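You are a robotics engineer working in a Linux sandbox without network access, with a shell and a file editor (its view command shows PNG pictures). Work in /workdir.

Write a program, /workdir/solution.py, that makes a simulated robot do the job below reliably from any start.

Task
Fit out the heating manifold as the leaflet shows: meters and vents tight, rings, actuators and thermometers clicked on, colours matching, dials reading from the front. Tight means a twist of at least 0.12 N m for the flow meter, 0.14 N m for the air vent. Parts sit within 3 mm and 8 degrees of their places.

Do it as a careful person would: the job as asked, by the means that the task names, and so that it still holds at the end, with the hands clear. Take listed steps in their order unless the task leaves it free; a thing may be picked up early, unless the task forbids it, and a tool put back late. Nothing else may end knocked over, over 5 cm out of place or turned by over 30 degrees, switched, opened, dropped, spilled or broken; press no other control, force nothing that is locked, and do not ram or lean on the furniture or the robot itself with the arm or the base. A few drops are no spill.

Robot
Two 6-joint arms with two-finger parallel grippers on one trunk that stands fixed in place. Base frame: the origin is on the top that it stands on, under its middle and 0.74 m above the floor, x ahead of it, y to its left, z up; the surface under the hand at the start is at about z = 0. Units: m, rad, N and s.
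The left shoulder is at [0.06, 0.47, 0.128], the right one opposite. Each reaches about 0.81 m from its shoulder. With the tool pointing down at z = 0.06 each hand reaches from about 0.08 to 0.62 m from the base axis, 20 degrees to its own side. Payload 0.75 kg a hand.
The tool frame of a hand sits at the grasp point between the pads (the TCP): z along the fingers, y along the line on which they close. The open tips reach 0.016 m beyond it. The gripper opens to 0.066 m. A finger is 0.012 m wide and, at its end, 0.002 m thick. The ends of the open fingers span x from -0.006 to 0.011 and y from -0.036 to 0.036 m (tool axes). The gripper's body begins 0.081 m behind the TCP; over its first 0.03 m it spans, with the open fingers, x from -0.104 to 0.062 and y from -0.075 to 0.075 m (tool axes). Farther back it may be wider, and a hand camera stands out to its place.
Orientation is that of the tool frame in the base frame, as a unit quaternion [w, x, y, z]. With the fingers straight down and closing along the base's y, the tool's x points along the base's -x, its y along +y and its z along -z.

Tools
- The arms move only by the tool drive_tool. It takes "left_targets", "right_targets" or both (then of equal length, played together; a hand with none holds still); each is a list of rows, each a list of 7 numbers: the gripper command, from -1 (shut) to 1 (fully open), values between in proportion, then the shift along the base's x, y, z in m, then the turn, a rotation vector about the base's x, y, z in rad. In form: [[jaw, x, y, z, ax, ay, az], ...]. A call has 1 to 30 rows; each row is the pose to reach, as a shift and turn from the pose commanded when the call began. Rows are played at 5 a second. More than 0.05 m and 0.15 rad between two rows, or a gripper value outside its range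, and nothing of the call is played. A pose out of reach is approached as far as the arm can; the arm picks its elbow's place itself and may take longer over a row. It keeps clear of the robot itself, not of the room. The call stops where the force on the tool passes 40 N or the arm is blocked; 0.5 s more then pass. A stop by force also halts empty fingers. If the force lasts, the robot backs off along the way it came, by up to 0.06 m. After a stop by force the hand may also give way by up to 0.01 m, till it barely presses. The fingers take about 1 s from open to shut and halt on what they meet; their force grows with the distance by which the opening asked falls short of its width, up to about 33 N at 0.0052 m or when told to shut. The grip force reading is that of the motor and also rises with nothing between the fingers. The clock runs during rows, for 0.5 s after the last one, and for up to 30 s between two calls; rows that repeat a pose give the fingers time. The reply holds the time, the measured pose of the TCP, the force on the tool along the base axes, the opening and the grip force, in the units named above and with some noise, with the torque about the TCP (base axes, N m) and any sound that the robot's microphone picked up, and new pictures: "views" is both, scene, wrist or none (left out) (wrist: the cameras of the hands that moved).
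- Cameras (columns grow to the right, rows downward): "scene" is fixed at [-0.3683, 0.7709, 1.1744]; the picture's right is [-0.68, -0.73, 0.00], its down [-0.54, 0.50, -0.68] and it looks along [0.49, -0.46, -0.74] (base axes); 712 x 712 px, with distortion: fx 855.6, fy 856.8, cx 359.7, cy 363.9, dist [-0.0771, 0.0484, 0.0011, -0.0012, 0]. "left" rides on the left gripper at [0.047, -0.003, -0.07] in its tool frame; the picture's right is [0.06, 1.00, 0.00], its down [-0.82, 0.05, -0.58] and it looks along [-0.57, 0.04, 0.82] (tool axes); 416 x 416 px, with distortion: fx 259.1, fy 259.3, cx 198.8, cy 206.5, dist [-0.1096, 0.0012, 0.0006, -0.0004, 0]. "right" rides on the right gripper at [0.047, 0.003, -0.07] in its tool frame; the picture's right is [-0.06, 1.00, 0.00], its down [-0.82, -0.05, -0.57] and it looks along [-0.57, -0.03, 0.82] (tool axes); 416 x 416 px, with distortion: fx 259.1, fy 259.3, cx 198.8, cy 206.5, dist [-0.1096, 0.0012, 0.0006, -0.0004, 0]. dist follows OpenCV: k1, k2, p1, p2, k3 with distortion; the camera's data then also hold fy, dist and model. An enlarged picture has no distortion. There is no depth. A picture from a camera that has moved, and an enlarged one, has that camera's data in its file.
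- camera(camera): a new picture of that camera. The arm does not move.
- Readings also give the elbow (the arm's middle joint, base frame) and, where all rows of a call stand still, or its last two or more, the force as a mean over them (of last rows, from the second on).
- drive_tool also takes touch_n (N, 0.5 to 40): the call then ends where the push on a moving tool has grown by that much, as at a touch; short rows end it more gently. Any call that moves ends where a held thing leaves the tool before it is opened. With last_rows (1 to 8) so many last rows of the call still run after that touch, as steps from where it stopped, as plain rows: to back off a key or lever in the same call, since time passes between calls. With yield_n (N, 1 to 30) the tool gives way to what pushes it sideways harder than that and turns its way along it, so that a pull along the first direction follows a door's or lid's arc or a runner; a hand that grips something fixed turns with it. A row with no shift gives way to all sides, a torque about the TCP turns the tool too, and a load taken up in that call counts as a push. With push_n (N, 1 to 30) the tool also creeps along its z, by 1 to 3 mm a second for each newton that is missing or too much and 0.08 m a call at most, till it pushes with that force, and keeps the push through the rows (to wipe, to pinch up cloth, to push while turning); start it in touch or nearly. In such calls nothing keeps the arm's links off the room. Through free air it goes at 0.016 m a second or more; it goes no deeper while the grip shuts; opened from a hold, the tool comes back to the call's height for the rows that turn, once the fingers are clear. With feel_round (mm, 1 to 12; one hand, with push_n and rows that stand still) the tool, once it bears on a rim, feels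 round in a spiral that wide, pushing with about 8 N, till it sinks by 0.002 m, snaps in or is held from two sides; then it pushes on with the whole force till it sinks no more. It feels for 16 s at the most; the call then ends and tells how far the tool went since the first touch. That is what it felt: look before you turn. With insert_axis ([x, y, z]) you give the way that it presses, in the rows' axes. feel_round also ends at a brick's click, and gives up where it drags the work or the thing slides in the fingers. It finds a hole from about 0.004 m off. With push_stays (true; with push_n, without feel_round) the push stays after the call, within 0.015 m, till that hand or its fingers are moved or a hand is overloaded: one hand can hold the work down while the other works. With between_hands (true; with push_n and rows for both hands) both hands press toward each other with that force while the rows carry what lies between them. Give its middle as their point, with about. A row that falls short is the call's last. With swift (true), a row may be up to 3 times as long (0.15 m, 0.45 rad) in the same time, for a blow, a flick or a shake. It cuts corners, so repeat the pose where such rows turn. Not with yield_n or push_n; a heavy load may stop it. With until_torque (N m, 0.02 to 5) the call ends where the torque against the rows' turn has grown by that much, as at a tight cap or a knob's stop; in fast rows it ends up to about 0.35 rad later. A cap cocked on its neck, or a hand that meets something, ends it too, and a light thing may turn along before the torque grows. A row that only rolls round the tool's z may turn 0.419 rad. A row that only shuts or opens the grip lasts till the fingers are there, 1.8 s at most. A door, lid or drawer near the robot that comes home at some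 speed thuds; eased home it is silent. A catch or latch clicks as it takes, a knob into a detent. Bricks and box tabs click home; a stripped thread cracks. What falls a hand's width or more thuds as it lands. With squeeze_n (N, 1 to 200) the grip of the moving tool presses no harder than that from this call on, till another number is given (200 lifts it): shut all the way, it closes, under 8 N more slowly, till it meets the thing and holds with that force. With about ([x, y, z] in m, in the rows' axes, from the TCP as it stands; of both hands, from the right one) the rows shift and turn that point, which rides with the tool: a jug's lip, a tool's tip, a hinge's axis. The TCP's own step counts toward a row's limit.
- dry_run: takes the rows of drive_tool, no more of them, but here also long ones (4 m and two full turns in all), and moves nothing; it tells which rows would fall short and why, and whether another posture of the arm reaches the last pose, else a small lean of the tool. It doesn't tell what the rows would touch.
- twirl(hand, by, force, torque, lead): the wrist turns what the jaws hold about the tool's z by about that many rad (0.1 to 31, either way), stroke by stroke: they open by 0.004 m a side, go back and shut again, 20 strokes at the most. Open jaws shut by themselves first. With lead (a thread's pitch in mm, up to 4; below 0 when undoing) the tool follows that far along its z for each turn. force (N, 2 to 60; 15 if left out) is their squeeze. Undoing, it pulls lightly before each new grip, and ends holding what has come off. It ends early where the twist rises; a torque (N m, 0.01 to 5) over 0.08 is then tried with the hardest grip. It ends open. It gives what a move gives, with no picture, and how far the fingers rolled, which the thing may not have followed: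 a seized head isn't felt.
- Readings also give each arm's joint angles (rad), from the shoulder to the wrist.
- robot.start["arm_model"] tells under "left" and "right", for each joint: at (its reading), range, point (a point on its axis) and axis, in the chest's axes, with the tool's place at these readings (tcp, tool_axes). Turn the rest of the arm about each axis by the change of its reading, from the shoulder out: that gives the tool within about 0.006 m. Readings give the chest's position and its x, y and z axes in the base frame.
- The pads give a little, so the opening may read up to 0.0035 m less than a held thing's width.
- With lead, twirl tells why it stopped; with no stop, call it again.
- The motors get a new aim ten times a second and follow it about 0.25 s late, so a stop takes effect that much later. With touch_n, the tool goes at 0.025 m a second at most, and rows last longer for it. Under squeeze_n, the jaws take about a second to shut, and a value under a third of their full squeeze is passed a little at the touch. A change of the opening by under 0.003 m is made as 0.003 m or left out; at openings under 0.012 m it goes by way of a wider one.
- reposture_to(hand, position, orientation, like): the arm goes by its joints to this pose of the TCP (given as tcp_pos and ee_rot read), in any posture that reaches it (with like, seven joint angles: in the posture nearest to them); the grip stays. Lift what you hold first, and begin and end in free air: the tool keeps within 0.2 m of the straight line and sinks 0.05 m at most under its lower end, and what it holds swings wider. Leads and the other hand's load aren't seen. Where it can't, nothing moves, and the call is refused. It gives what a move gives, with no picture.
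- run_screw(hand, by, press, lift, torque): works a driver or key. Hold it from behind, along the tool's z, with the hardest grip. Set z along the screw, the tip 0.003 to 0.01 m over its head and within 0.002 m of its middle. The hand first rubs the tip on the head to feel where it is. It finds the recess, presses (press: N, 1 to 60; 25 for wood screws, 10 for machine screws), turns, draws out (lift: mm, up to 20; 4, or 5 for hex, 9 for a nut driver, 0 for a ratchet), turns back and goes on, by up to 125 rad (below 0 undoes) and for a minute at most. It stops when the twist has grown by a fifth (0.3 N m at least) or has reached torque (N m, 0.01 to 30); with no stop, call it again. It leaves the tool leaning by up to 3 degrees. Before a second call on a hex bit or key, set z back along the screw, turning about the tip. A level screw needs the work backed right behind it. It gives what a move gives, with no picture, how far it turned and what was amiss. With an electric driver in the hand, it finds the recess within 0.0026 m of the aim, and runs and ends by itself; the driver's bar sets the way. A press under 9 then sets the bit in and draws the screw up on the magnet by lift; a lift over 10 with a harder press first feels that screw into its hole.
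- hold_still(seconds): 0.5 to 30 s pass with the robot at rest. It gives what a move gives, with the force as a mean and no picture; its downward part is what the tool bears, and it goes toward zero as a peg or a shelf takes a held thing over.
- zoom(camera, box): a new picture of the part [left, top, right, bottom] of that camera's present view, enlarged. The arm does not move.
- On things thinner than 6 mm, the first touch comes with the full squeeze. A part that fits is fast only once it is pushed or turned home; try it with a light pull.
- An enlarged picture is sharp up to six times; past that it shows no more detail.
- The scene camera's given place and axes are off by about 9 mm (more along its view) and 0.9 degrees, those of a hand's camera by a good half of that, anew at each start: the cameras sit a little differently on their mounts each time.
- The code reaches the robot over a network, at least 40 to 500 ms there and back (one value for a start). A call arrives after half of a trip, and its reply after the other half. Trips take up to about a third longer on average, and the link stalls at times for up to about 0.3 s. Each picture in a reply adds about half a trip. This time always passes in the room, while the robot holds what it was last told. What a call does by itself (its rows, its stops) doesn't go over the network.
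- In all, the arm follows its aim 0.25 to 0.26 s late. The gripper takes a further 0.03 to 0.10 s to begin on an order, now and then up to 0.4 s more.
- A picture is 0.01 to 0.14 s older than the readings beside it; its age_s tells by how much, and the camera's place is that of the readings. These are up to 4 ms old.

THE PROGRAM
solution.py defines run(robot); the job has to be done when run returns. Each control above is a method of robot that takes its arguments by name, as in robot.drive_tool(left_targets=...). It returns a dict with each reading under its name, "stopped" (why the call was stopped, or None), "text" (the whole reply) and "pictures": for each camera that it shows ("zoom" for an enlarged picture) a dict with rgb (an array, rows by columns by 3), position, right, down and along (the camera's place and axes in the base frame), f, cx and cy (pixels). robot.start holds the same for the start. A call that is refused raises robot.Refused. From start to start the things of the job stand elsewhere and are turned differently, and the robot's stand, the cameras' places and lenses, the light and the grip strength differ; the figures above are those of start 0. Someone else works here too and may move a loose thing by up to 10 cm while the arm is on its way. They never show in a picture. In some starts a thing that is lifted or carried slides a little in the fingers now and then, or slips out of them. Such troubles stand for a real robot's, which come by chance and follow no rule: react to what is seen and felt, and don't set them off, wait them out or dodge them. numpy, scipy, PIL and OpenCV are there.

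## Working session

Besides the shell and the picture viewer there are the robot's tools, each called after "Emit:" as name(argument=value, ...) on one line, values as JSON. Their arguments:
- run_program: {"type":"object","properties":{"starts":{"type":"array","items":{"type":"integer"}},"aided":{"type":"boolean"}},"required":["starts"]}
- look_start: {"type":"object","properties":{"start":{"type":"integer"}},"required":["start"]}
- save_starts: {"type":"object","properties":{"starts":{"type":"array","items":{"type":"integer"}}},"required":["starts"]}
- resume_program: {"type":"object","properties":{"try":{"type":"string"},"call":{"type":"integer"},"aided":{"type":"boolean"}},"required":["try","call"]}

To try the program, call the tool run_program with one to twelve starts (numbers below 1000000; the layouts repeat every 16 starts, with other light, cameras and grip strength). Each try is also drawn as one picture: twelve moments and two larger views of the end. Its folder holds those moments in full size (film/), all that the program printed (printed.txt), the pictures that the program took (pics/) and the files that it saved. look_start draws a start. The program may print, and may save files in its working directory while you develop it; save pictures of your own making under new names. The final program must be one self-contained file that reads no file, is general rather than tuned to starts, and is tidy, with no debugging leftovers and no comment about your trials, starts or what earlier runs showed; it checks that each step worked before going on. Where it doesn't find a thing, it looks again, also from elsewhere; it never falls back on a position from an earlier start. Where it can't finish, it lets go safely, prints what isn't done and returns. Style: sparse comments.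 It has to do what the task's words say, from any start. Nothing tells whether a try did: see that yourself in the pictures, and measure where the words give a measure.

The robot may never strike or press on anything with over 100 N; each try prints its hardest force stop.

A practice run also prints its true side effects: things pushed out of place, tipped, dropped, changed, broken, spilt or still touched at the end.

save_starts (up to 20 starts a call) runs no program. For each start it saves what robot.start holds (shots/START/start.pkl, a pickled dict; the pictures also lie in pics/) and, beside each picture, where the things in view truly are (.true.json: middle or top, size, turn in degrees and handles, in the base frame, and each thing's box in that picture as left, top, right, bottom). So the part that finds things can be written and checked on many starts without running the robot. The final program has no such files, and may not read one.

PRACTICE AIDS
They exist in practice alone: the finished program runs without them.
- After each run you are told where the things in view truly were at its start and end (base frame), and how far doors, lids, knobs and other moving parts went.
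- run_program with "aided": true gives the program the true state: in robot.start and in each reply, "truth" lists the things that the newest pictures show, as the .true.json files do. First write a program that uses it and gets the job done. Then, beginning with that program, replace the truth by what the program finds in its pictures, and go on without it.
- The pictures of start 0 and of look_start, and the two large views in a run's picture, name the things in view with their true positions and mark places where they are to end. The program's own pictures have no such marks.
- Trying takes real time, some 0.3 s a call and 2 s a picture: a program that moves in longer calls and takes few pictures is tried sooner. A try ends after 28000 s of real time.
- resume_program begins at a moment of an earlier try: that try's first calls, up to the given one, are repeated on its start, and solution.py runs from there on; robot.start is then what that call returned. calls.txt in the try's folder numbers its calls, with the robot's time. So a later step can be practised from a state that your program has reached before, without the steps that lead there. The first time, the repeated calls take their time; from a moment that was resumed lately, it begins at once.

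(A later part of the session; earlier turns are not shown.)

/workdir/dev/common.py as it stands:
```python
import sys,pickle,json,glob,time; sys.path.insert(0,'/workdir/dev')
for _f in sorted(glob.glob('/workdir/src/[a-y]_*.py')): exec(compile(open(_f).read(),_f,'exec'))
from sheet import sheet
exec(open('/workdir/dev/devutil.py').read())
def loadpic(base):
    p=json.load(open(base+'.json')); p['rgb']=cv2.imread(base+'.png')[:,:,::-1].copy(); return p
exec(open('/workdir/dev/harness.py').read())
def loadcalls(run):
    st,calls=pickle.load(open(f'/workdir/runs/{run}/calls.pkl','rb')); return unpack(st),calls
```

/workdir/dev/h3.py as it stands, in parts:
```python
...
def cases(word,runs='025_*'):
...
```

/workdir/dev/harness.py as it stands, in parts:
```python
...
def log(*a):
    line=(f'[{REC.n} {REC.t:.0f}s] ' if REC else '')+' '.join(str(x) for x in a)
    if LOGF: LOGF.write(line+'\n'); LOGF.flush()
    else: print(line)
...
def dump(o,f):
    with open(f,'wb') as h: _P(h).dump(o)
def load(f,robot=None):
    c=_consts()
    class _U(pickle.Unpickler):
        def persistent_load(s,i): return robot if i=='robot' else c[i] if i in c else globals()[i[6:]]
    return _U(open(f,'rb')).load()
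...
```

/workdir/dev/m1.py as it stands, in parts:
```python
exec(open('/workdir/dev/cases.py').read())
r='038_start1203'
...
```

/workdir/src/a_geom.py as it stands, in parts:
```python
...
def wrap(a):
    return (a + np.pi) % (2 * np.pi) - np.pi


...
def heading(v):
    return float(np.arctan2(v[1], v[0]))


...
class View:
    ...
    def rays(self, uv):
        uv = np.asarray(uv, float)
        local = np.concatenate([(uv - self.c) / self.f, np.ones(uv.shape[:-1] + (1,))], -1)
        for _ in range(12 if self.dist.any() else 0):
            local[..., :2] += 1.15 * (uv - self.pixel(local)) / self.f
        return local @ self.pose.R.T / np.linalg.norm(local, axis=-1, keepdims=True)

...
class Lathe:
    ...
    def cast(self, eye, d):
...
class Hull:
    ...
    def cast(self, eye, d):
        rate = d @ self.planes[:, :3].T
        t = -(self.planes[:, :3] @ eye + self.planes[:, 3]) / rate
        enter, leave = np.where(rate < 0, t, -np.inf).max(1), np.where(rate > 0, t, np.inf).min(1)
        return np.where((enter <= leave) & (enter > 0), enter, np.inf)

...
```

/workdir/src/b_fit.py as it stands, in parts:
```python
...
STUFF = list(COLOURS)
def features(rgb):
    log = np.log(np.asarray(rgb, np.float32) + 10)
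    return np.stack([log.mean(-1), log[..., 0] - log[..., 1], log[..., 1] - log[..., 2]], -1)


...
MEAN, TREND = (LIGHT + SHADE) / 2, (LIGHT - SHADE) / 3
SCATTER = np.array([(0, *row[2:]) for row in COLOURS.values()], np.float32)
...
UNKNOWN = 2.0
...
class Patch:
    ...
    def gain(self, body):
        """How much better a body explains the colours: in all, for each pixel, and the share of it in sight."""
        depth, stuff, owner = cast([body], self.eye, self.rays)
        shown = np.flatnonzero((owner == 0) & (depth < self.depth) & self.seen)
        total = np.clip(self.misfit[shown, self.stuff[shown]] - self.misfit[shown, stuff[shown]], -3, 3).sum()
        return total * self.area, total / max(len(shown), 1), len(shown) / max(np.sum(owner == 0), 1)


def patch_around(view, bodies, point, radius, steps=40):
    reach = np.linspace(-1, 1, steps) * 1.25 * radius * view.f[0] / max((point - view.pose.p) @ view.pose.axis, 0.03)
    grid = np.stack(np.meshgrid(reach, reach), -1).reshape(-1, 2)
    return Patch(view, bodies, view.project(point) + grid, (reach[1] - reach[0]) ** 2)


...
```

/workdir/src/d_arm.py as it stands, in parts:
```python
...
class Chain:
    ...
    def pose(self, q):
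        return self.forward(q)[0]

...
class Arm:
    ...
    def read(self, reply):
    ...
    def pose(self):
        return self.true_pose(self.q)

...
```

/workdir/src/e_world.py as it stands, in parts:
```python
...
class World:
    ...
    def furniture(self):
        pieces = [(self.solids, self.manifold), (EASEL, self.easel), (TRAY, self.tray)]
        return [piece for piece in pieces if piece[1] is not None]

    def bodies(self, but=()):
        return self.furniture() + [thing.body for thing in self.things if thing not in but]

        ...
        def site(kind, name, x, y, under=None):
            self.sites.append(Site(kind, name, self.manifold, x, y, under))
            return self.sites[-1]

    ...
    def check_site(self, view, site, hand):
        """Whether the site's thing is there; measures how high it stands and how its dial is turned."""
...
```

View /workdir/v/a.png

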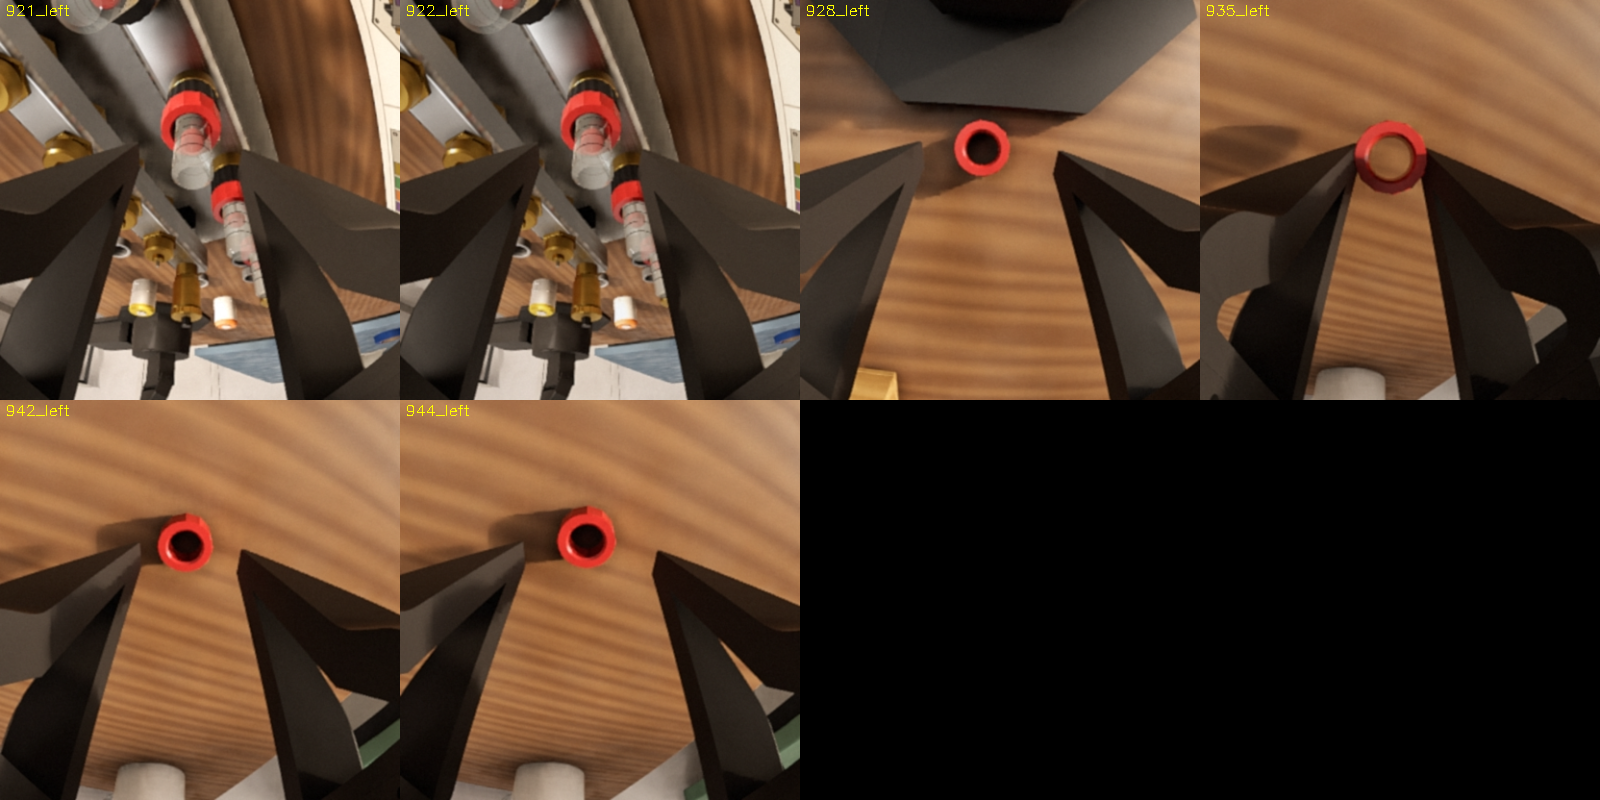

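```bash
cd /workdir; export OMP_NUM_THREADS=1 OPENBLAS_NUM_THREADS=1; cat dev/devutil.py | head -60; cat > dev/n1.py <<'EOF'
exec(open('/workdir/dev/cases.py').read())
ims=[]
for r,n in [('047_start1297',931),('047_start1297',1565),('047_start1297',1587),('047_start1297',1616)]:
    w,view,hand,k=load(f'/workdir/runs/{r}/v/{n}s.pkl'); site=w.sites[k]; thing=site.thing
    others=w.bodies([thing])+hand
    ok=w.check_site(view,site,hand)
    p=patch_around(view,others,thing.middle,thing.kind.radius)
    print(n,ok,p.gain(thing.body))
    depth,stuff,owner=cast([thing.body],p.eye,p.rays); shown=np.flatnonzero((owner==0)&(depth<p.depth)&p.seen)
    for a in np.unique(stuff[shown]):
        for b in np.unique(p.stuff[shown]):
            m=shown[(stuff[shown]==a)&(p.stuff[shown]==b)]
            if len(m): print('  ',STUFF[a],'over',STUFF[b],len(m),'misfit',p.misfit[m,a].mean().round(2),p.misfit[m,b].mean().round(2))
    ims.append(view.rgb)
cv2.imwrite('/workdir/v/a.png',np.hstack(ims)[:,:,::-1])
EOF
python dev/n1.py
```

```text
import pickle, time
np.set_printoptions(suppress=True,linewidth=170,precision=3)
U=np.array([1e3,1e3,1e3,57.3,57.3,57.3])
def drawfit(f,scale=2,im=None):
    v=f.view
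    if im is None: im=cv2.resize(v.rgb,None,fx=scale,fy=scale,interpolation=cv2.INTER_CUBIC)
    if not hasattr(f,'edges'): return im
    for p,h in zip(v.project(f.motion()(f.edges.rest)),f.hits):
        cv2.circle(im,tuple(np.round(((p+0.5)*scale-0.5)*16).astype(int).tolist()),14,(0,255,0) if h else (255,0,255),-1,cv2.LINE_AA,4)
    return im
def darkmask(v): v.blocked=ndimage.binary_dilation(ndimage.binary_opening(v.rgb.max(2)<55,iterations=5),iterations=3)
def readpose(st,h):
    q=st[h+'_ee_rot']; return Pose(st[h+'_tcp_pos'],Rotation.from_quat(list(q[1:])+[q[0]]).as_matrix())
931 False (np.float64(-1477.8954107912423), np.float32(-0.623665), np.float64(0.8461538461538461))
   black over plate 15 misfit 1.91 2.0
   black over steel 20 misfit 0.94 1.87
   black over brass 3 misfit 0.96 0.79
   grey over plate 65 misfit 2.0 2.0
   grey over steel 152 misfit 1.97 1.87
   grey over brass 108 misfit 2.0 -0.41
1565 True (np.float64(3273.556306703728), np.float32(1.2775534), np.float64(0.8594847775175644))
   black over plate 7 misfit -0.53 -3.21
   black over steel 21 misfit -2.09 1.4
   black over brass 4 misfit 0.29 0.78
   black over grey 10 misfit -2.43 -3.78
   grey over plate 38 misfit -6.26 -7.2
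   grey over steel 151 misfit -6.46 -5.03
   grey over brass 107 misfit -6.06 2.0
   grey over grey 29 misfit -6.61 -6.61
1587 True (np.float64(3822.0917988012015), np.float32(1.5416365), np.float64(0.8607888631090487))
   black over plate 19 misfit -2.62 -1.9
   black over steel 22 misfit -2.72 1.28
   black over brass 3 misfit -0.09 -0.85
   grey over plate 67 misfit -6.9 -6.35
   grey over steel 146 misfit -6.42 -5.24
   grey over brass 114 misfit -6.05 1.95
1616 True (np.float64(5667.624627384504), np.float32(2.2582552), np.float64(0.8574766355140186))
   black over plate 7 misfit -3.99 0.5
   black over steel 34 misfit -2.57 1.48
   black over brass 1 misfit -2.38 2.0
   grey over plate 53 misfit -6.53 -4.86
   grey over steel 164 misfit -6.12 -3.12
   grey over brass 108 misfit -6.4 2.0
```

View /workdir/v/a.png

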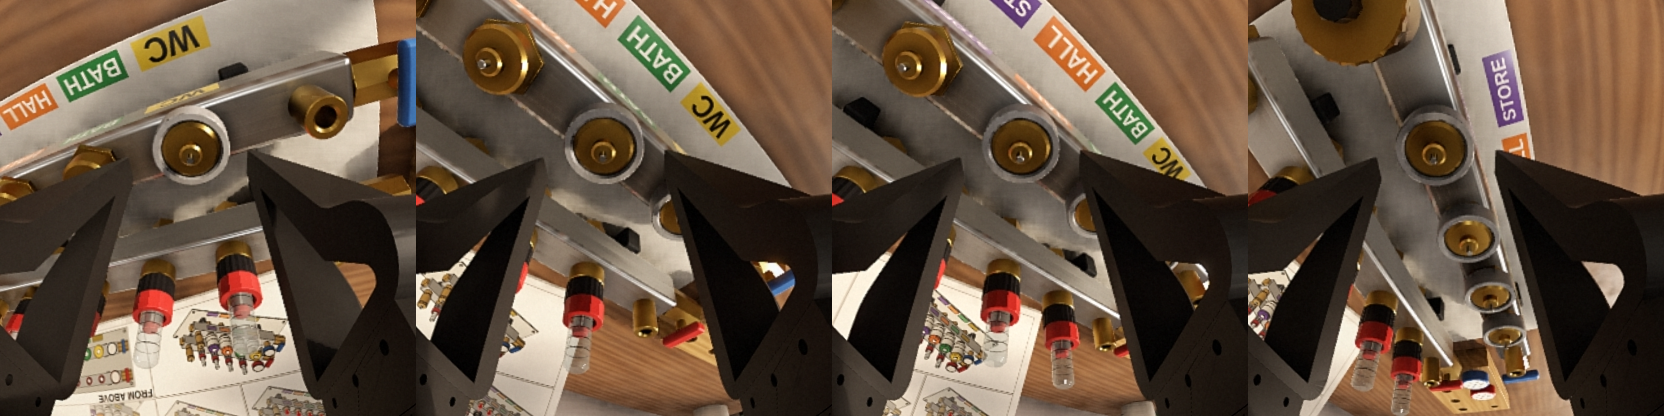

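```bash
cd /workdir; export OMP_NUM_THREADS=1 OPENBLAS_NUM_THREADS=1; cat > dev/n2.py <<'EOF'
exec(open('/workdir/dev/cases.py').read())
def shift_of(image):
    image, wood = cv2.GaussianBlur(image, (0, 0), 0.7), np.array([108, 76, 53], np.float32)
    some, gain, shift, n = image[::4, ::4].reshape(-1, 3), 1, np.zeros(3), 0
    for window in ((1.0, 0.16, 0.22), (0.7, 0.08, 0.12)):
        near = some[np.all(np.abs(features(some * gain) - features(wood)) < window, -1)]
        if len(near) > 200:
            shift = np.median(np.log(wood / near), 0); n=len(near)
            gain = np.exp(shift - 0.4 * shift.mean())
    return np.r_[shift.mean(),shift[0]-shift[1],shift[1]-shift[2],n]
out={}
for d in sorted(glob.glob('/workdir/runs/047_*')):
    for cam in ('left','right'):
        fs=sorted(glob.glob(d+f'/pics/*_{cam}.png'),key=lambda f:int(f.split('/')[-1].split('_')[0]))
        S=np.array([shift_of(cv2.imread(f)[:,:,::-1].astype(np.float32)) for f in fs]); out[d,cam]=(fs,S)
        m=np.median(S,0); dev=np.abs(S-m)
        print(d[-9:],cam,len(fs),'median',m.round(2),'mad',np.median(dev,0)[:3].round(3),'max',dev.max(0)[:3].round(2),'outliers',int(((dev[:,1]>0.06)|(dev[:,2]>0.08)).sum()))
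pickle.dump(out,open('/workdir/v/shifts.pkl','wb'))
w,view,hand,k=load('/workdir/runs/047_start1297/v/931s.pkl'); print(shift_of(view.image))
EOF
python dev/n2.py
```

```text
start1297 left 103 median [  -0.14   -0.04   -0.07 2719.  ] mad [0.105 0.023 0.049] max [0.63 0.2  0.22] outliers 29
start1297 right 148 median [  -0.11   -0.04   -0.06 2477.5 ] mad [0.134 0.024 0.034] max [1.01 0.2  0.2 ] outliers 36
start1299 left 114 median [  -0.21    0.06   -0.02 3173.5 ] mad [0.141 0.028 0.028] max [0.34 0.07 0.13] outliers 13
start1299 right 86 median [  -0.29    0.04    0.03 2768.5 ] mad [0.127 0.039 0.058] max [0.45 0.07 0.09] outliers 13
start1301 left 107 median [  -0.18    0.01   -0.06 3754.  ] mad [0.108 0.02  0.026] max [0.37 0.05 0.07] outliers 0
start1301 right 114 median [  -0.03    0.03   -0.03 2344.  ] mad [0.143 0.023 0.034] max [0.56 0.08 0.14] outliers 28
start1302 left 199 median [   0.06    0.01   -0.02 2492.  ] mad [0.151 0.03  0.051] max [0.59 0.08 0.17] outliers 55
start1302 right 38 median [  -0.14    0.05    0.02 5229.5 ] mad [0.045 0.013 0.021] max [0.29 0.08 0.11] outliers 4
start1305 left 89 median [  -0.05    0.01   -0.03 3864.  ] mad [0.101 0.017 0.023] max [0.34 0.04 0.07] outliers 0
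start1305 right 151 median [   0.16   -0.01   -0.   2580.  ] mad [0.183 0.034 0.052] max [0.42 0.07 0.12] outliers 39
start1307 left 123 median [  -0.07   -0.01   -0.04 3141.  ] mad [0.107 0.021 0.034] max [0.35 0.07 0.1 ] outliers 12
start1307 right 136 median [  -0.07    0.01   -0.04 2846.  ] mad [0.14  0.026 0.043] max [0.48 0.08 0.14] outliers 24
start1308 left 115 median [  -0.41    0.04   -0.01 3236.  ] mad [0.11  0.031 0.035] max [0.45 0.08 0.07] outliers 7
start1308 right 135 median [  -0.37    0.01    0.02 2347.  ] mad [0.115 0.037 0.038] max [0.71 0.1  0.13] outliers 37
start1309 left 147 median [   0.01   -0.08   -0.14 3068.  ] mad [0.153 0.025 0.039] max [0.41 0.06 0.12] outliers 24
start1309 right 81 median [  -0.04   -0.04   -0.05 2984.  ] mad [0.075 0.016 0.021] max [0.48 0.08 0.16] outliers 15
start1311 left 126 median [  -0.23    0.05    0.01 2357.5 ] mad [0.097 0.019 0.033] max [0.6  0.06 0.1 ] outliers 9
start1311 right 86 median [  -0.08    0.06    0.06 2797.  ] mad [0.128 0.022 0.027] max [0.52 0.09 0.13] outliers 20
start1315 left 118 median [  -0.13    0.05   -0.02 2950.  ] mad [0.124 0.022 0.029] max [0.34 0.07 0.1 ] outliers 11
start1315 right 112 median [  -0.2     0.05    0.01 2906.  ] mad [0.132 0.034 0.052] max [0.46 0.07 0.09] outliers 13
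start2003 left 122 median [  -0.28    0.02    0.02 2937.  ] mad [0.105 0.022 0.025] max [0.31 0.09 0.11] outliers 15
start2003 right 107 median [  -0.53    0.09    0.11 2973.  ] mad [0.118 0.032 0.043] max [0.49 0.07 0.08] outliers 11
start2005 left 116 median [  -0.14    0.01    0.01 3533.5 ] mad [0.138 0.025 0.039] max [0.52 0.09 0.15] outliers 13
start2005 right 138 median [  -0.27   -0.01   -0.02 2389.5 ] mad [0.134 0.042 0.055] max [0.67 0.08 0.13] outliers 49
[   0.539    0.149    0.14  2415.   ]
```

```bash
cd /workdir; grep -E "(found|lose|gone) adapter" runs/047_start1297/log.txt | cut -c1-150; for r in runs/047_*; do echo $r $(grep -c "found" $r/log.txt) $(grep -c " lose " $r/log.txt); done; grep -E "found.*tilt (9|8|5|18)" runs/047_*/log.txt | cut -c10-150; dev/lg 047_start1311 845 875 | cut -c1-200
```

```text
[40 72s]    found adapter ring@[ 298.8 -271.2   -0.7] tilt 0 view 7 range 0.39
[40 72s]    found adapter ring@[ 153.8 -173.1   -0.7] tilt 0 view 7 range 0.37
[40 72s]    found adapter ring@[ 208.3 -310.1   -0.7] tilt 0 view 11 range 0.39
[40 72s]    found adapter ring@[ 296.4 -329.9   -0.8] tilt 0 view 17 range 0.40
[443 592s]    lose adapter ring@[ 297.3 -270.7   -0.6] tilt 0
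[443 592s]    gone adapter ring@[ 297.3 -270.7   -0.6] tilt 0 view 443
[699 885s]    found adapter ring@[ 298.2 -270.9   -0.6] tilt 0 view 699 range 0.23
[735 924s]    found adapter ring@[ 273.1 -142.9   79.4] tilt 100 view 735 range 0.11
[816 1003s]    lose adapter ring@[ 273.1 -142.9   79.4] tilt 100
[816 1003s]    gone adapter ring@[ 273.1 -142.9   79.4] tilt 100 view 816
[866 1079s]    found adapter ring@[362.6  -4.   75.6] tilt 90 view 866 range 0.12
[931 1170s]    lose adapter ring@[259.3  46.6  62.1] tilt 0
[1105 1389s]    found adapter ring@[296.9  19.   21.6] tilt 90 view 1105 range 0.17
[1591 2015s]    lose adapter ring@[296.9  19.   21.6] tilt 90
[1591 2015s]    gone adapter ring@[296.9  19.   21.6] tilt 90 view 1591
[1704 2186s]    lose adapter ring@[362.6  -4.   75.6] tilt 90
[1704 2186s]    gone adapter ring@[362.6  -4.   75.6] tilt 90 view 1704
[1736 2229s]    found adapter ring@[259.   47.9  64.1] tilt 0 view 1736 range 0.15
runs/047_start1297 25 5
runs/047_start1299 21 1
runs/047_start1301 20 0
runs/047_start1302 21 1
runs/047_start1305 21 1
runs/047_start1307 21 0
runs/047_start1308 22 1
runs/047_start1309 21 1
runs/047_start1311 20 0
runs/047_start1315 20 0
runs/047_start2003 20 0
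runs/047_start2005 21 1
start1297/log.txt:[40 72s]    found green actuator@[ 341.8 -291.1   21. ] tilt 90 view 7 range 0.40
start1297/log.txt:[866 1079s]    found adapter ring@[362.6  -4.   75.6] tilt 90 view 866 range 0.12
start1297/log.txt:[1105 1389s]    found adapter ring@[296.9  19.   21.6] tilt 90 view 1105 range 0.17
start1301/log.txt:[50 102s]    found yellow actuator@[ 196.6 -406.5   21.1] tilt 90 view 50 range 0.24
start1302/log.txt:[47 69s]    found orange actuator@[ 187.8 -179.7   21.1] tilt 90 view 14 range 0.36
start1305/log.txt:[54 99s]    found orange actuator@[ 327.5 -436.1   21.3] tilt 90 view 54 range 0.24
start1307/log.txt:[46 78s]    found green actuator@[ 410.3 -194.7   21.1] tilt 90 view 17 range 0.40
start1307/log.txt:[102 203s]    found adapter ring@[ 627.3 -584.    17.6] tilt 90 view 102 range 0.28
start1308/log.txt:[56 109s]    found orange actuator@[ 447.1 -378.5   21. ] tilt 90 view 56 range 0.35
start1308/log.txt:[88 184s]    found adapter ring@[568.6 609.   17.6] tilt 90 view 88 range 0.30
start2005/log.txt:[56 107s]    found yellow actuator@[ 199.9 -414.7   21.2] tilt 90 view 56 range 0.24
start2005/log.txt:[1201 1475s]    found purple actuator@[ 411.2 -418.5   21.1] tilt 90 view 1201 range 0.24
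[845 1027s]    bear 3 miss [-0.1  0.4 -1.7] F [ 1.  -0.3  2.8] origin z 113.3
[847 1030s]    bear 4 miss [-0.2  0.6 -0.1] F [ 0.8 -1.8  7.1] origin z 83.9
[848 1031s]    bear 0 miss [ 0.1 -0.1  0.1] F [ 1.7 -3.2  1.4] origin z 84.1
[852 1033s]    site True 84.0 82/0.89 
[852 1033s] -- fasten
[852 1033s] done lock collar for yellow
[852 1033s] ===== adapter ring for yellow real 1057
[852 1033s] -- fetch
[853 1033s]    permits True cramp -409.0 L [160.4 -93.6  20. ] yaw 285 tilt 11 q [1.41 0.8  1.04 0.01 1.1  0.16] every row is in reach
[853 1033s] choose adapter ring@[160.4 -93.3  -0.9] tilt 0 L [160.4 -93.6  20. ] yaw 285 tilt 11 q [1.41 0.8  1.04 0.01 1.1  0.16] cost 1.4
[856 1038s]    permits True cramp -408.1 L [160.6 -92.5  20.2] yaw 285 tilt 11 q [1.41 0.79 1.04 0.01 1.09 0.16] every row is in reach
[862 1046s] PRINT Trying again after: the hand did not get to the adapter ring
[862 1046s] MISHAP w 46.9 L [161.7 -95.1  24.6] yaw 285 tilt 12 q [1.41 0.79 1.03 0.01 1.1  0.16]
[863 1047s]    bear 0 miss [-0.   0.1 -2. ] F [ 1.  -8.5  0. ] 
[865 1050s] -- fetch
[866 1050s]    permits True cramp -400.7 L [160.3 -92.4  20.2] yaw 210 tilt 11 q [ 1.34  0.92  0.8   0.23  1.35 -1.26] every row is in reach
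[866 1050s] choose adapter ring@[160.5 -92.2  -0.7] tilt 0 L [160.3 -92.4  20.2] yaw 210 tilt 11 q [ 1.34  0.92  0.8   0.23  1.35 -1.26] cost 1.4
[870 1054s]    permits True cramp -400.4 L [159.5 -92.2  20.2] yaw 210 tilt 11 q [ 1.34  0.92  0.8   0.23  1.35 -1.26] every row is in reach
[874 1060s]    shut 33.7
[875 1061s] -- deliver
```

```bash
cd /workdir; export OMP_NUM_THREADS=1 OPENBLAS_NUM_THREADS=1; cat > dev/n3.py <<'EOF'
exec(open('/workdir/dev/cases.py').read())
part=int(sys.argv[1]); out={}
for d in sorted(glob.glob('/workdir/runs/047_*')+glob.glob('/workdir/runs/038_*'))[part::2]:
    fs=sorted(glob.glob(d+'/v/*[0-9].pkl'),key=lambda f:int(os.path.basename(f)[:-4])); rows=[]
    for f in fs:
        w,view,hand=load(f)
        grid=np.stack(np.meshgrid(np.arange(0,416,4),np.arange(0,416,4)),-1); uv=grid.reshape(-1,2)
        bodies=w.bodies()+hand
        depth,stuff,owner=cast(bodies,view.pose.p,view.rays(uv))
        S=stuff.reshape(104,104); clean=(ndimage.minimum_filter(S,3)==ndimage.maximum_filter(S,3)).ravel()
        cls=np.where(owner>=len(bodies)-2,3,np.where(owner>=len(w.furniture()),2,np.where(owner==0,1,np.where(owner<0,0,4))))
        img=cv2.GaussianBlur(view.image,(0,0),0.7)[::4,::4].reshape(-1,3)
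        rows.append(dict(n=view.call,cam=round(float(view.f[0]),3)+round(float(view.c[0]),3)*1000+float(view.q[0]*0),left=bool(view.pose.p[1]>0),img=img.astype(np.float16),stuff=stuff.astype(np.int8),cls=cls.astype(np.int8),clean=clean,q=view.q,eye=view.pose.p))
    out[os.path.basename(d)]=rows; print(d,len(rows),len({r['cam'] for r in rows}),flush=True)
pickle.dump(out,open(f'/workdir/v/wb{part}.pkl','wb'))
EOF
(python dev/n3.py 0 & python dev/n3.py 1; wait); df -h /workdir | tail -1; free -g | head -2
```

```text
/workdir/runs/038_start1201 127 1
/workdir/runs/038_start1200 132 1
/workdir/runs/038_start1203 121 1
/workdir/runs/038_start1202 129 1
/workdir/runs/038_start1205 133 1
/workdir/runs/038_start1204 123 1
/workdir/runs/038_start1206 123 1
/workdir/runs/038_start1209 156 1
/workdir/runs/038_start1213 120 1
/workdir/runs/038_start1214 149 1
/workdir/runs/038_start1215 116 1
/workdir/runs/038_start1217 121 1
/workdir/runs/047_start1297 151 1
/workdir/runs/047_start1299 117 1
/workdir/runs/047_start1301 130 1
/workdir/runs/047_start1302 122 1
/workdir/runs/047_start1305 130 1
/workdir/runs/047_start1307 131 1
/workdir/runs/047_start1308 140 1
/workdir/runs/047_start1309 131 1
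/workdir/runs/047_start1311 115 1
/workdir/runs/047_start1315 126 1
/workdir/runs/047_start2003 119 1
/workdir/runs/047_start2005 140 1
/dev/vda        252G   25G   57G  31% /
               total        used        free      shared  buff/cache   available
Mem:               3           0           1           0           2           3
```

```bash
cd /workdir; export OMP_NUM_THREADS=1 OPENBLAS_NUM_THREADS=1; cat > dev/wb.py <<'EOF'
exec(open('/workdir/dev/cases.py').read())
D={}
for p in (0,1): D.update(pickle.load(open(f'/workdir/v/wb{p}.pkl','rb')))
CAM={}
for run,rows in sorted(D.items()):
    for r in rows:
        e=r['eye']; l=abs(wrap(-heading(e-(0.05,0.47,0))-r['q'][0])); rr=abs(wrap(heading(e-(0.05,-0.47,0))-r['q'][0]))
        CAM.setdefault((run,'L' if l<rr else 'R'),[]).append(r)
WOOD=np.array([108,76,53],np.float32)
def cur(r,gain=1,windows=((1.0, 0.16, 0.22), (0.7, 0.08, 0.12))):
    some=r['img'].astype(np.float32); shift=None
    for window in windows:
        near = some[np.all(np.abs(features(some * gain) - features(WOOD)) < window, -1)]
        if len(near) > 200:
            shift = np.median(np.log(WOOD / near), 0); gain = np.exp(shift - 0.4 * shift.mean())
    return gain*np.ones(3)
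def misfit(r,gain,cls):
    m=r['clean']&np.isin(r['cls'],cls); s=r['stuff'][m]
    off=features(r['img'][m].astype(np.float32)*gain)-MEAN[s]; light=off[:,0]/TREND[s,0]
    odd=light**2+sum(((off[:,k]-light*TREND[s,k])/SCATTER[s,k])**2 for k in (1,2))
    return np.minimum(odd/2+np.log(TREND[s,0]*SCATTER[s,1:].prod(1)),UNKNOWN)
def evaluate(name,scheme):
    res=[]
    for key,rows in CAM.items():
        for r,g in zip(rows,scheme(rows)):
            res.append([ (lambda m: m.mean() if len(m)>25 else np.nan)(misfit(r,g,c)) for c in ([0],[1],[2],[3])])
    res=np.array(res)
    print(name.ljust(28),'mean',np.nanmean(res,0).round(2),'p99',np.nanpercentile(res,99,axis=0).round(2),'p99.8',np.nanpercentile(res,99.8,axis=0).round(2),'manifold>-1:',int((res[:,1]>-1).sum()),'parts>-1',int((res[:,2]>-1).sum()))
    return res
EOF
cat > dev/n4.py <<'EOF'
exec(open('/workdir/dev/wb.py').read())
evaluate('current',lambda rows:[cur(r) for r in rows])
evaluate('none',lambda rows:[np.ones(3) for r in rows])
def med(rows,share=1.0,bright=0.0):
    G=np.log([cur(r) for r in rows]); out=[]
    for k in range(len(G)):
        m=np.median(G[:max(k+1,6)],0); d=G[k]-m
        out.append(np.exp(m+(1-share)*(d-d.mean())+bright*d.mean()))
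    return out
evaluate('median all',med)
evaluate('median chroma',lambda rows:med(rows,1,1))
evaluate('half',lambda rows:med(rows,0.5,0.5))
def prior(rows,windows):
    G=[];out=[]
    for r in rows:
        G.append(np.log(cur(r))); g=np.exp(np.median(G,0)); out.append(cur(r,g,windows))
    return out
evaluate('prior .7 .08 .12',lambda rows:prior(rows,((0.7,0.08,0.12),)))
evaluate('prior .6 .08 .12 x2',lambda rows:prior(rows,((0.6,0.08,0.12),)*2))
# per-picture raw chroma of some stuffs, for one camera
for key in [('047_start1297','R'),('047_start1309','L')]:
    for r in CAM[key][::4]:
        o=[]
        for s,c in (('plate',1),('steel',1),('brass',1),('wood',0),('black',3)):
            m=r['clean']&(r['stuff']==STUFF.index(s))&(r['cls']==c)
            o.append(np.median(features(r['img'][m].astype(np.float32)),0).round(2) if m.sum()>30 else np.full(3,np.nan))
        print(key,r['n'],*o,np.log(cur(r)).round(2))
EOF
python dev/n4.py
```

```text
current                      mean [-5.28 -5.12 -4.04 -4.01] p99 [-1.87 -0.76 -0.44 -2.83] p99.8 [ 1.33  1.52  1.41 -1.3 ] manifold>-1: 37 parts>-1 60
none                         mean [-4.53 -5.31 -4.23 -4.01] p99 [-0.92 -2.89 -1.89 -2.77] p99.8 [-0.12 -2.32  0.61 -2.48] manifold>-1: 0 parts>-1 7
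median all                   mean [-5.2  -5.49 -4.41 -4.06] p99 [-2.1  -3.09 -2.06 -2.81] p99.8 [-0.64 -2.45  0.71 -2.48] manifold>-1: 0 parts>-1 11
median chroma                mean [-5.13 -5.47 -4.27 -4.06] p99 [-2.13 -2.77 -1.66 -2.82] p99.8 [-0.5  -2.21  0.73 -2.55] manifold>-1: 0 parts>-1 13
half                         mean [-5.32 -5.47 -4.32 -4.06] p99 [-2.07 -2.62 -1.73 -2.9 ] p99.8 [-0.66 -1.76  0.95 -2.5 ] manifold>-1: 0 parts>-1 12
prior .7 .08 .12             mean [-5.34 -5.27 -4.17 -4.04] p99 [-2.28 -2.17 -0.91 -2.93] p99.8 [-0.98 -1.08  1.05 -2.48] manifold>-1: 5 parts>-1 31
prior .6 .08 .12 x2          mean [-5.32 -5.13 -4.09 -4.03] p99 [-2.31 -0.95 -0.57 -2.91] p99.8 [-0.98 -0.23  1.15 -2.46] manifold>-1: 29 parts>-1 50
('047_start1297', 'R') 7 [4.89 0.07 0.09] [4.66 0.1  0.12] [4.1  0.36 0.8 ] [4.66 0.33 0.34] [3.47 0.17 0.17] [-0.16 -0.12 -0.05]
('047_start1297', 'R') 19 [4.88 0.07 0.09] [4.99 0.08 0.1 ] [4.55 0.26 0.76] [4.69 0.36 0.39] [3.83 0.16 0.16] [-0.19 -0.16 -0.12]
('047_start1297', 'R') 45 [4.91 0.07 0.09] [4.86 0.11 0.13] [4.29 0.34 0.81] [4.58 0.37 0.39] [4.14 0.17 0.17] [-0.12 -0.09 -0.05]
('047_start1297', 'R') 69 [4.91 0.08 0.1 ] [nan nan nan] [3.99 0.5  1.03] [4.47 0.37 0.39] [3.37 0.18 0.17] [-0.04  0.01  0.07]
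('047_start1297', 'R') 144 [4.38 0.14 0.2 ] [4.76 0.11 0.14] [4.16 0.33 0.79] [4.22 0.4  0.41] [3.35 0.19 0.21] [0.06 0.16 0.3 ]
('047_start1297', 'R') 234 [4.43 0.14 0.18] [5.   0.09 0.12] [4.42 0.32 0.79] [4.51 0.37 0.39] [3.41 0.19 0.2 ] [-0.03  0.05  0.19]
('047_start1297', 'R') 319 [4.85 0.07 0.09] [4.68 0.12 0.13] [4.45 0.33 0.81] [4.26 0.42 0.45] [3.49 0.17 0.18] [0.02 0.09 0.19]
('047_start1297', 'R') 410 [4.44 0.14 0.2 ] [4.85 0.11 0.14] [4.06 0.37 0.83] [4.32 0.4  0.41] [3.64 0.18 0.2 ] [-0.06 -0.01  0.07]
('047_start1297', 'R') 586 [4.47 0.13 0.19] [4.94 0.1  0.12] [4.07 0.37 0.83] [4.39 0.36 0.38] [3.24 0.19 0.2 ] [0.01 0.1  0.2 ]
('047_start1297', 'R') 669 [4.85 0.08 0.09] [4.73 0.11 0.13] [4.59 0.32 0.8 ] [4.24 0.39 0.41] [3.6  0.18 0.18] [0.56 0.5  0.46]
('047_start1297', 'R') 735 [4.58 0.09 0.11] [4.74 0.11 0.14] [4.42 0.33 0.85] [4.55 0.34 0.36] [3.32 0.19 0.2 ] [-0.09 -0.07 -0.05]
('047_start1297', 'R') 798 [5.11 0.08 0.11] [4.29 0.29 0.27] [nan nan nan] [4.57 0.37 0.38] [3.16 0.2  0.19] [-0.16 -0.09  0.03]
('047_start1297', 'R') 937 [4.89 0.08 0.1 ] [4.74 0.1  0.11] [4.08 0.37 0.87] [4.45 0.37 0.38] [3.76 0.17 0.18] [-0.06  0.    0.1 ]
('047_start1297', 'R') 1211 [5.03 0.08 0.11] [4.7  0.11 0.13] [4.06 0.37 0.87] [4.54 0.35 0.36] [3.91 0.17 0.18] [-0.09 -0.06  0.  ]
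('047_start1297', 'R') 1522 [5.19 0.07 0.1 ] [4.39 0.22 0.4 ] [nan nan nan] [4.53 0.35 0.36] [3.34 0.18 0.17] [-0.05 -0.04 -0.01]
('047_start1297', 'R') 1565 [4.87 0.09 0.11] [4.54 0.12 0.14] [3.93 0.42 1.01] [4.63 0.34 0.34] [3.37 0.19 0.18] [-0.12 -0.11 -0.08]
('047_start1297', 'R') 1591 [4.8  0.09 0.1 ] [4.73 0.1  0.12] [4.15 0.46 1.04] [4.57 0.37 0.39] [3.31 0.2  0.18] [-0.16 -0.09  0.01]
('047_start1297', 'R') 1625 [nan nan nan] [nan nan nan] [nan nan nan] [4.57 0.35 0.35] [3.66 0.16 0.16] [-0.08 -0.07 -0.05]
('047_start1297', 'R') 1656 [nan nan nan] [nan nan nan] [nan nan nan] [4.44 0.38 0.4 ] [3.34 0.21 0.18] [-0.05  0.01  0.09]
('047_start1297', 'R') 1685 [5.18 0.07 0.09] [4.68 0.11 0.12] [nan nan nan] [4.72 0.33 0.35] [3.4  0.19 0.14] [-0.19 -0.18 -0.16]
('047_start1309', 'L') 9 [4.88 0.08 0.12] [4.57 0.1  0.14] [4.29 0.3  0.73] [4.53 0.34 0.35] [3.05 0.15 0.16] [-0.08 -0.06 -0.04]
('047_start1309', 'L') 31 [5.06 0.09 0.13] [5.   0.1  0.13] [4.66 0.29 0.77] [4.58 0.38 0.39] [3.46 0.17 0.17] [-0.14 -0.08  0.01]
('047_start1309', 'L') 46 [5.1  0.09 0.14] [4.92 0.11 0.15] [4.18 0.42 1.02] [4.57 0.37 0.39] [3.29 0.17 0.17] [-0.17 -0.11  0.01]
('047_start1309', 'L') 65 [nan nan nan] [nan nan nan] [nan nan nan] [4.59 0.37 0.39] [3.27 0.16 0.18] [-0.16 -0.1   0.01]
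('047_start1309', 'L') 92 [nan nan nan] [nan nan nan] [nan nan nan] [4.81 0.34 0.37] [3.32 0.16 0.17] [-0.25 -0.21 -0.13]
('047_start1309', 'L') 126 [4.3  0.12 0.17] [4.87 0.08 0.11] [4.32 0.32 0.77] [4.29 0.35 0.38] [3.04 0.17 0.16] [-0.05 -0.02  0.02]
('047_start1309', 'L') 213 [5.05 0.09 0.14] [nan nan nan] [4.12 0.44 1.05] [4.43 0.4  0.44] [3.15 0.18 0.18] [-0.1  -0.03  0.12]
('047_start1309', 'L') 344 [4.59 0.11 0.15] [4.74 0.1  0.14] [4.56 0.31 0.8 ] [4.27 0.39 0.43] [3.32 0.16 0.17] [-0.04  0.05  0.21]
('047_start1309', 'L') 415 [4.52 0.13 0.19] [4.79 0.11 0.14] [4.07 0.41 0.98] [4.23 0.41 0.45] [3.15 0.18 0.19] [0.03 0.14 0.32]
('047_start1309', 'L') 457 [5.06 0.09 0.13] [5.06 0.09 0.11] [4.4  0.32 0.75] [4.35 0.4  0.44] [3.4  0.16 0.18] [-0.05  0.05  0.22]
('047_start1309', 'L') 524 [4.58 0.13 0.18] [4.84 0.11 0.14] [4.13 0.4  0.96] [4.3  0.4  0.44] [3.18 0.18 0.19] [0.01 0.11 0.29]
('047_start1309', 'L') 564 [5.17 0.09 0.13] [4.89 0.11 0.15] [4.55 0.37 0.91] [4.61 0.37 0.4 ] [3.3  0.19 0.2 ] [-0.16 -0.11 -0.04]
('047_start1309', 'L') 635 [4.26 0.12 0.18] [4.74 0.11 0.14] [nan nan nan] [4.23 0.35 0.38] [3.   0.18 0.16] [-0.12 -0.09 -0.05]
('047_start1309', 'L') 678 [4.6  0.1  0.13] [5.21 0.06 0.08] [4.81 0.27 0.78] [4.6  0.34 0.36] [3.27 0.18 0.18] [-0.14 -0.12 -0.09]
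('047_start1309', 'L') 767 [4.68 0.1  0.16] [4.19 0.33 0.35] [4.07 0.45 1.02] [4.46 0.38 0.4 ] [3.2  0.17 0.18] [-0.07 -0.    0.11]
('047_start1309', 'L') 833 [4.34 0.13 0.19] [4.67 0.11 0.15] [4.14 0.39 0.97] [4.2  0.4  0.44] [3.3  0.17 0.17] [0.02 0.13 0.33]
('047_start1309', 'L') 876 [5.08 0.08 0.12] [4.29 0.28 0.75] [nan nan nan] [4.36 0.39 0.42] [2.97 0.2  0.16] [-0.05  0.03  0.16]
('047_start1309', 'L') 946 [4.48 0.1  0.13] [4.49 0.11 0.14] [3.81 0.42 1.02] [4.48 0.34 0.34] [3.01 0.16 0.14] [-0.04 -0.01  0.01]
('047_start1309', 'L') 994 [5.23 0.07 0.11] [4.42 0.23 0.37] [nan nan nan] [4.45 0.38 0.4 ] [3.2  0.21 0.2 ] [-0.07 -0.    0.07]
('047_start1309', 'L') 1031 [4.85 0.1  0.14] [4.78 0.11 0.14] [4.18 0.39 0.92] [4.57 0.36 0.37] [3.19 0.19 0.18] [-0.11 -0.07 -0.01]
('047_start1309', 'L') 1097 [4.77 0.09 0.13] [4.65 0.1  0.13] [nan nan nan] [4.51 0.34 0.35] [3.06 0.17 0.14] [-0.06 -0.04 -0.01]
('047_start1309', 'L') 1124 [5.07 0.09 0.14] [4.75 0.11 0.16] [3.86 0.52 1.05] [4.64 0.34 0.35] [3.24 0.18 0.18] [-0.15 -0.13 -0.1 ]
```

```bash
cd /workdir; export OMP_NUM_THREADS=1 OPENBLAS_NUM_THREADS=1; cat > dev/n5.py <<'EOF'
exec(open('/workdir/dev/wb.py').read())
from scipy.optimize import minimize
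def first(rows,n,**k):
    g=np.exp(np.median(np.log([cur(r,**k) for r in rows[:n]]),0)); return [g]*len(rows)
evaluate('first 7',lambda rows:first(rows,7))
evaluate('first 7 tight',lambda rows:first(rows,7,windows=((0.7,0.12,0.16),)))
def run_(rows,**k):
    G=np.log([cur(r,**k) for r in rows]); return [np.exp(np.median(G[:max(k+1,7)],0)) for k in range(len(G))]
evaluate('running',run_)
evaluate('running single',lambda rows:run_(rows,windows=((0.7,0.12,0.16),)))
evaluate('running single2',lambda rows:run_(rows,windows=((0.7,0.10,0.12),)))
def opt(rows,n):
    f=lambda x:np.mean([np.mean([misfit(r,np.exp(x),c).mean() for c in ([0],[1]) if (r['clean']&np.isin(r['cls'],c)).sum()>10]) for r in rows[:n]])
    x=minimize(f,np.zeros(3),method='Nelder-Mead',options=dict(xatol=0.005,fatol=0.005,initial_simplex=np.r_[[np.zeros(3)],np.eye(3)*0.08])).x
    X.append(np.r_[x,np.log(first(rows,7)[0])]); return [np.exp(x)]*len(rows)
X=[]
evaluate('opt first 7',lambda rows:opt(rows,7))
X=np.array(X); T=lambda x:np.c_[x.mean(1),x[:,0]-x[:,1],x[:,1]-x[:,2]]
print(T(X[:,:3]).mean(0),T(X[:,:3]).std(0),T(X[:,3:]).mean(0),T(X[:,3:]).std(0),(T(X[:,:3])-T(X[:,3:])).std(0))
EOF
python dev/n5.py
```

```text
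first 7                      mean [-5.17 -5.48 -4.55 -4.11] p99 [-1.98 -3.05 -2.3  -2.86] p99.8 [-0.63 -2.35  1.17 -2.52] manifold>-1: 0 parts>-1 8
first 7 tight                mean [-5.17 -5.52 -4.57 -4.11] p99 [-2.12 -3.24 -2.32 -2.87] p99.8 [-0.7  -2.55  0.62 -2.52] manifold>-1: 0 parts>-1 8
running                      mean [-5.2  -5.49 -4.41 -4.06] p99 [-2.06 -3.09 -2.06 -2.81] p99.8 [-0.64 -2.45  0.71 -2.48] manifold>-1: 0 parts>-1 11
running single               mean [-5.19 -5.55 -4.45 -4.07] p99 [-2.15 -3.4  -2.18 -2.81] p99.8 [-0.58 -2.78  0.6  -2.48] manifold>-1: 0 parts>-1 7
running single2              mean [-5.14 -5.57 -4.49 -4.07] p99 [-2.04 -3.49 -2.26 -2.8 ] p99.8 [-0.62 -2.76  0.57 -2.49] manifold>-1: 0 parts>-1 6
opt first 7                  mean [-5.28 -5.59 -4.6  -4.1 ] p99 [-2.09 -3.47 -2.35 -2.98] p99.8 [-0.6  -2.68  0.39 -2.64] manifold>-1: 0 parts>-1 6
[-0.201  0.02   0.002] [0.115 0.029 0.035] [-0.127  0.024  0.002] [0.08  0.039 0.044] [0.053 0.017 0.021]
```

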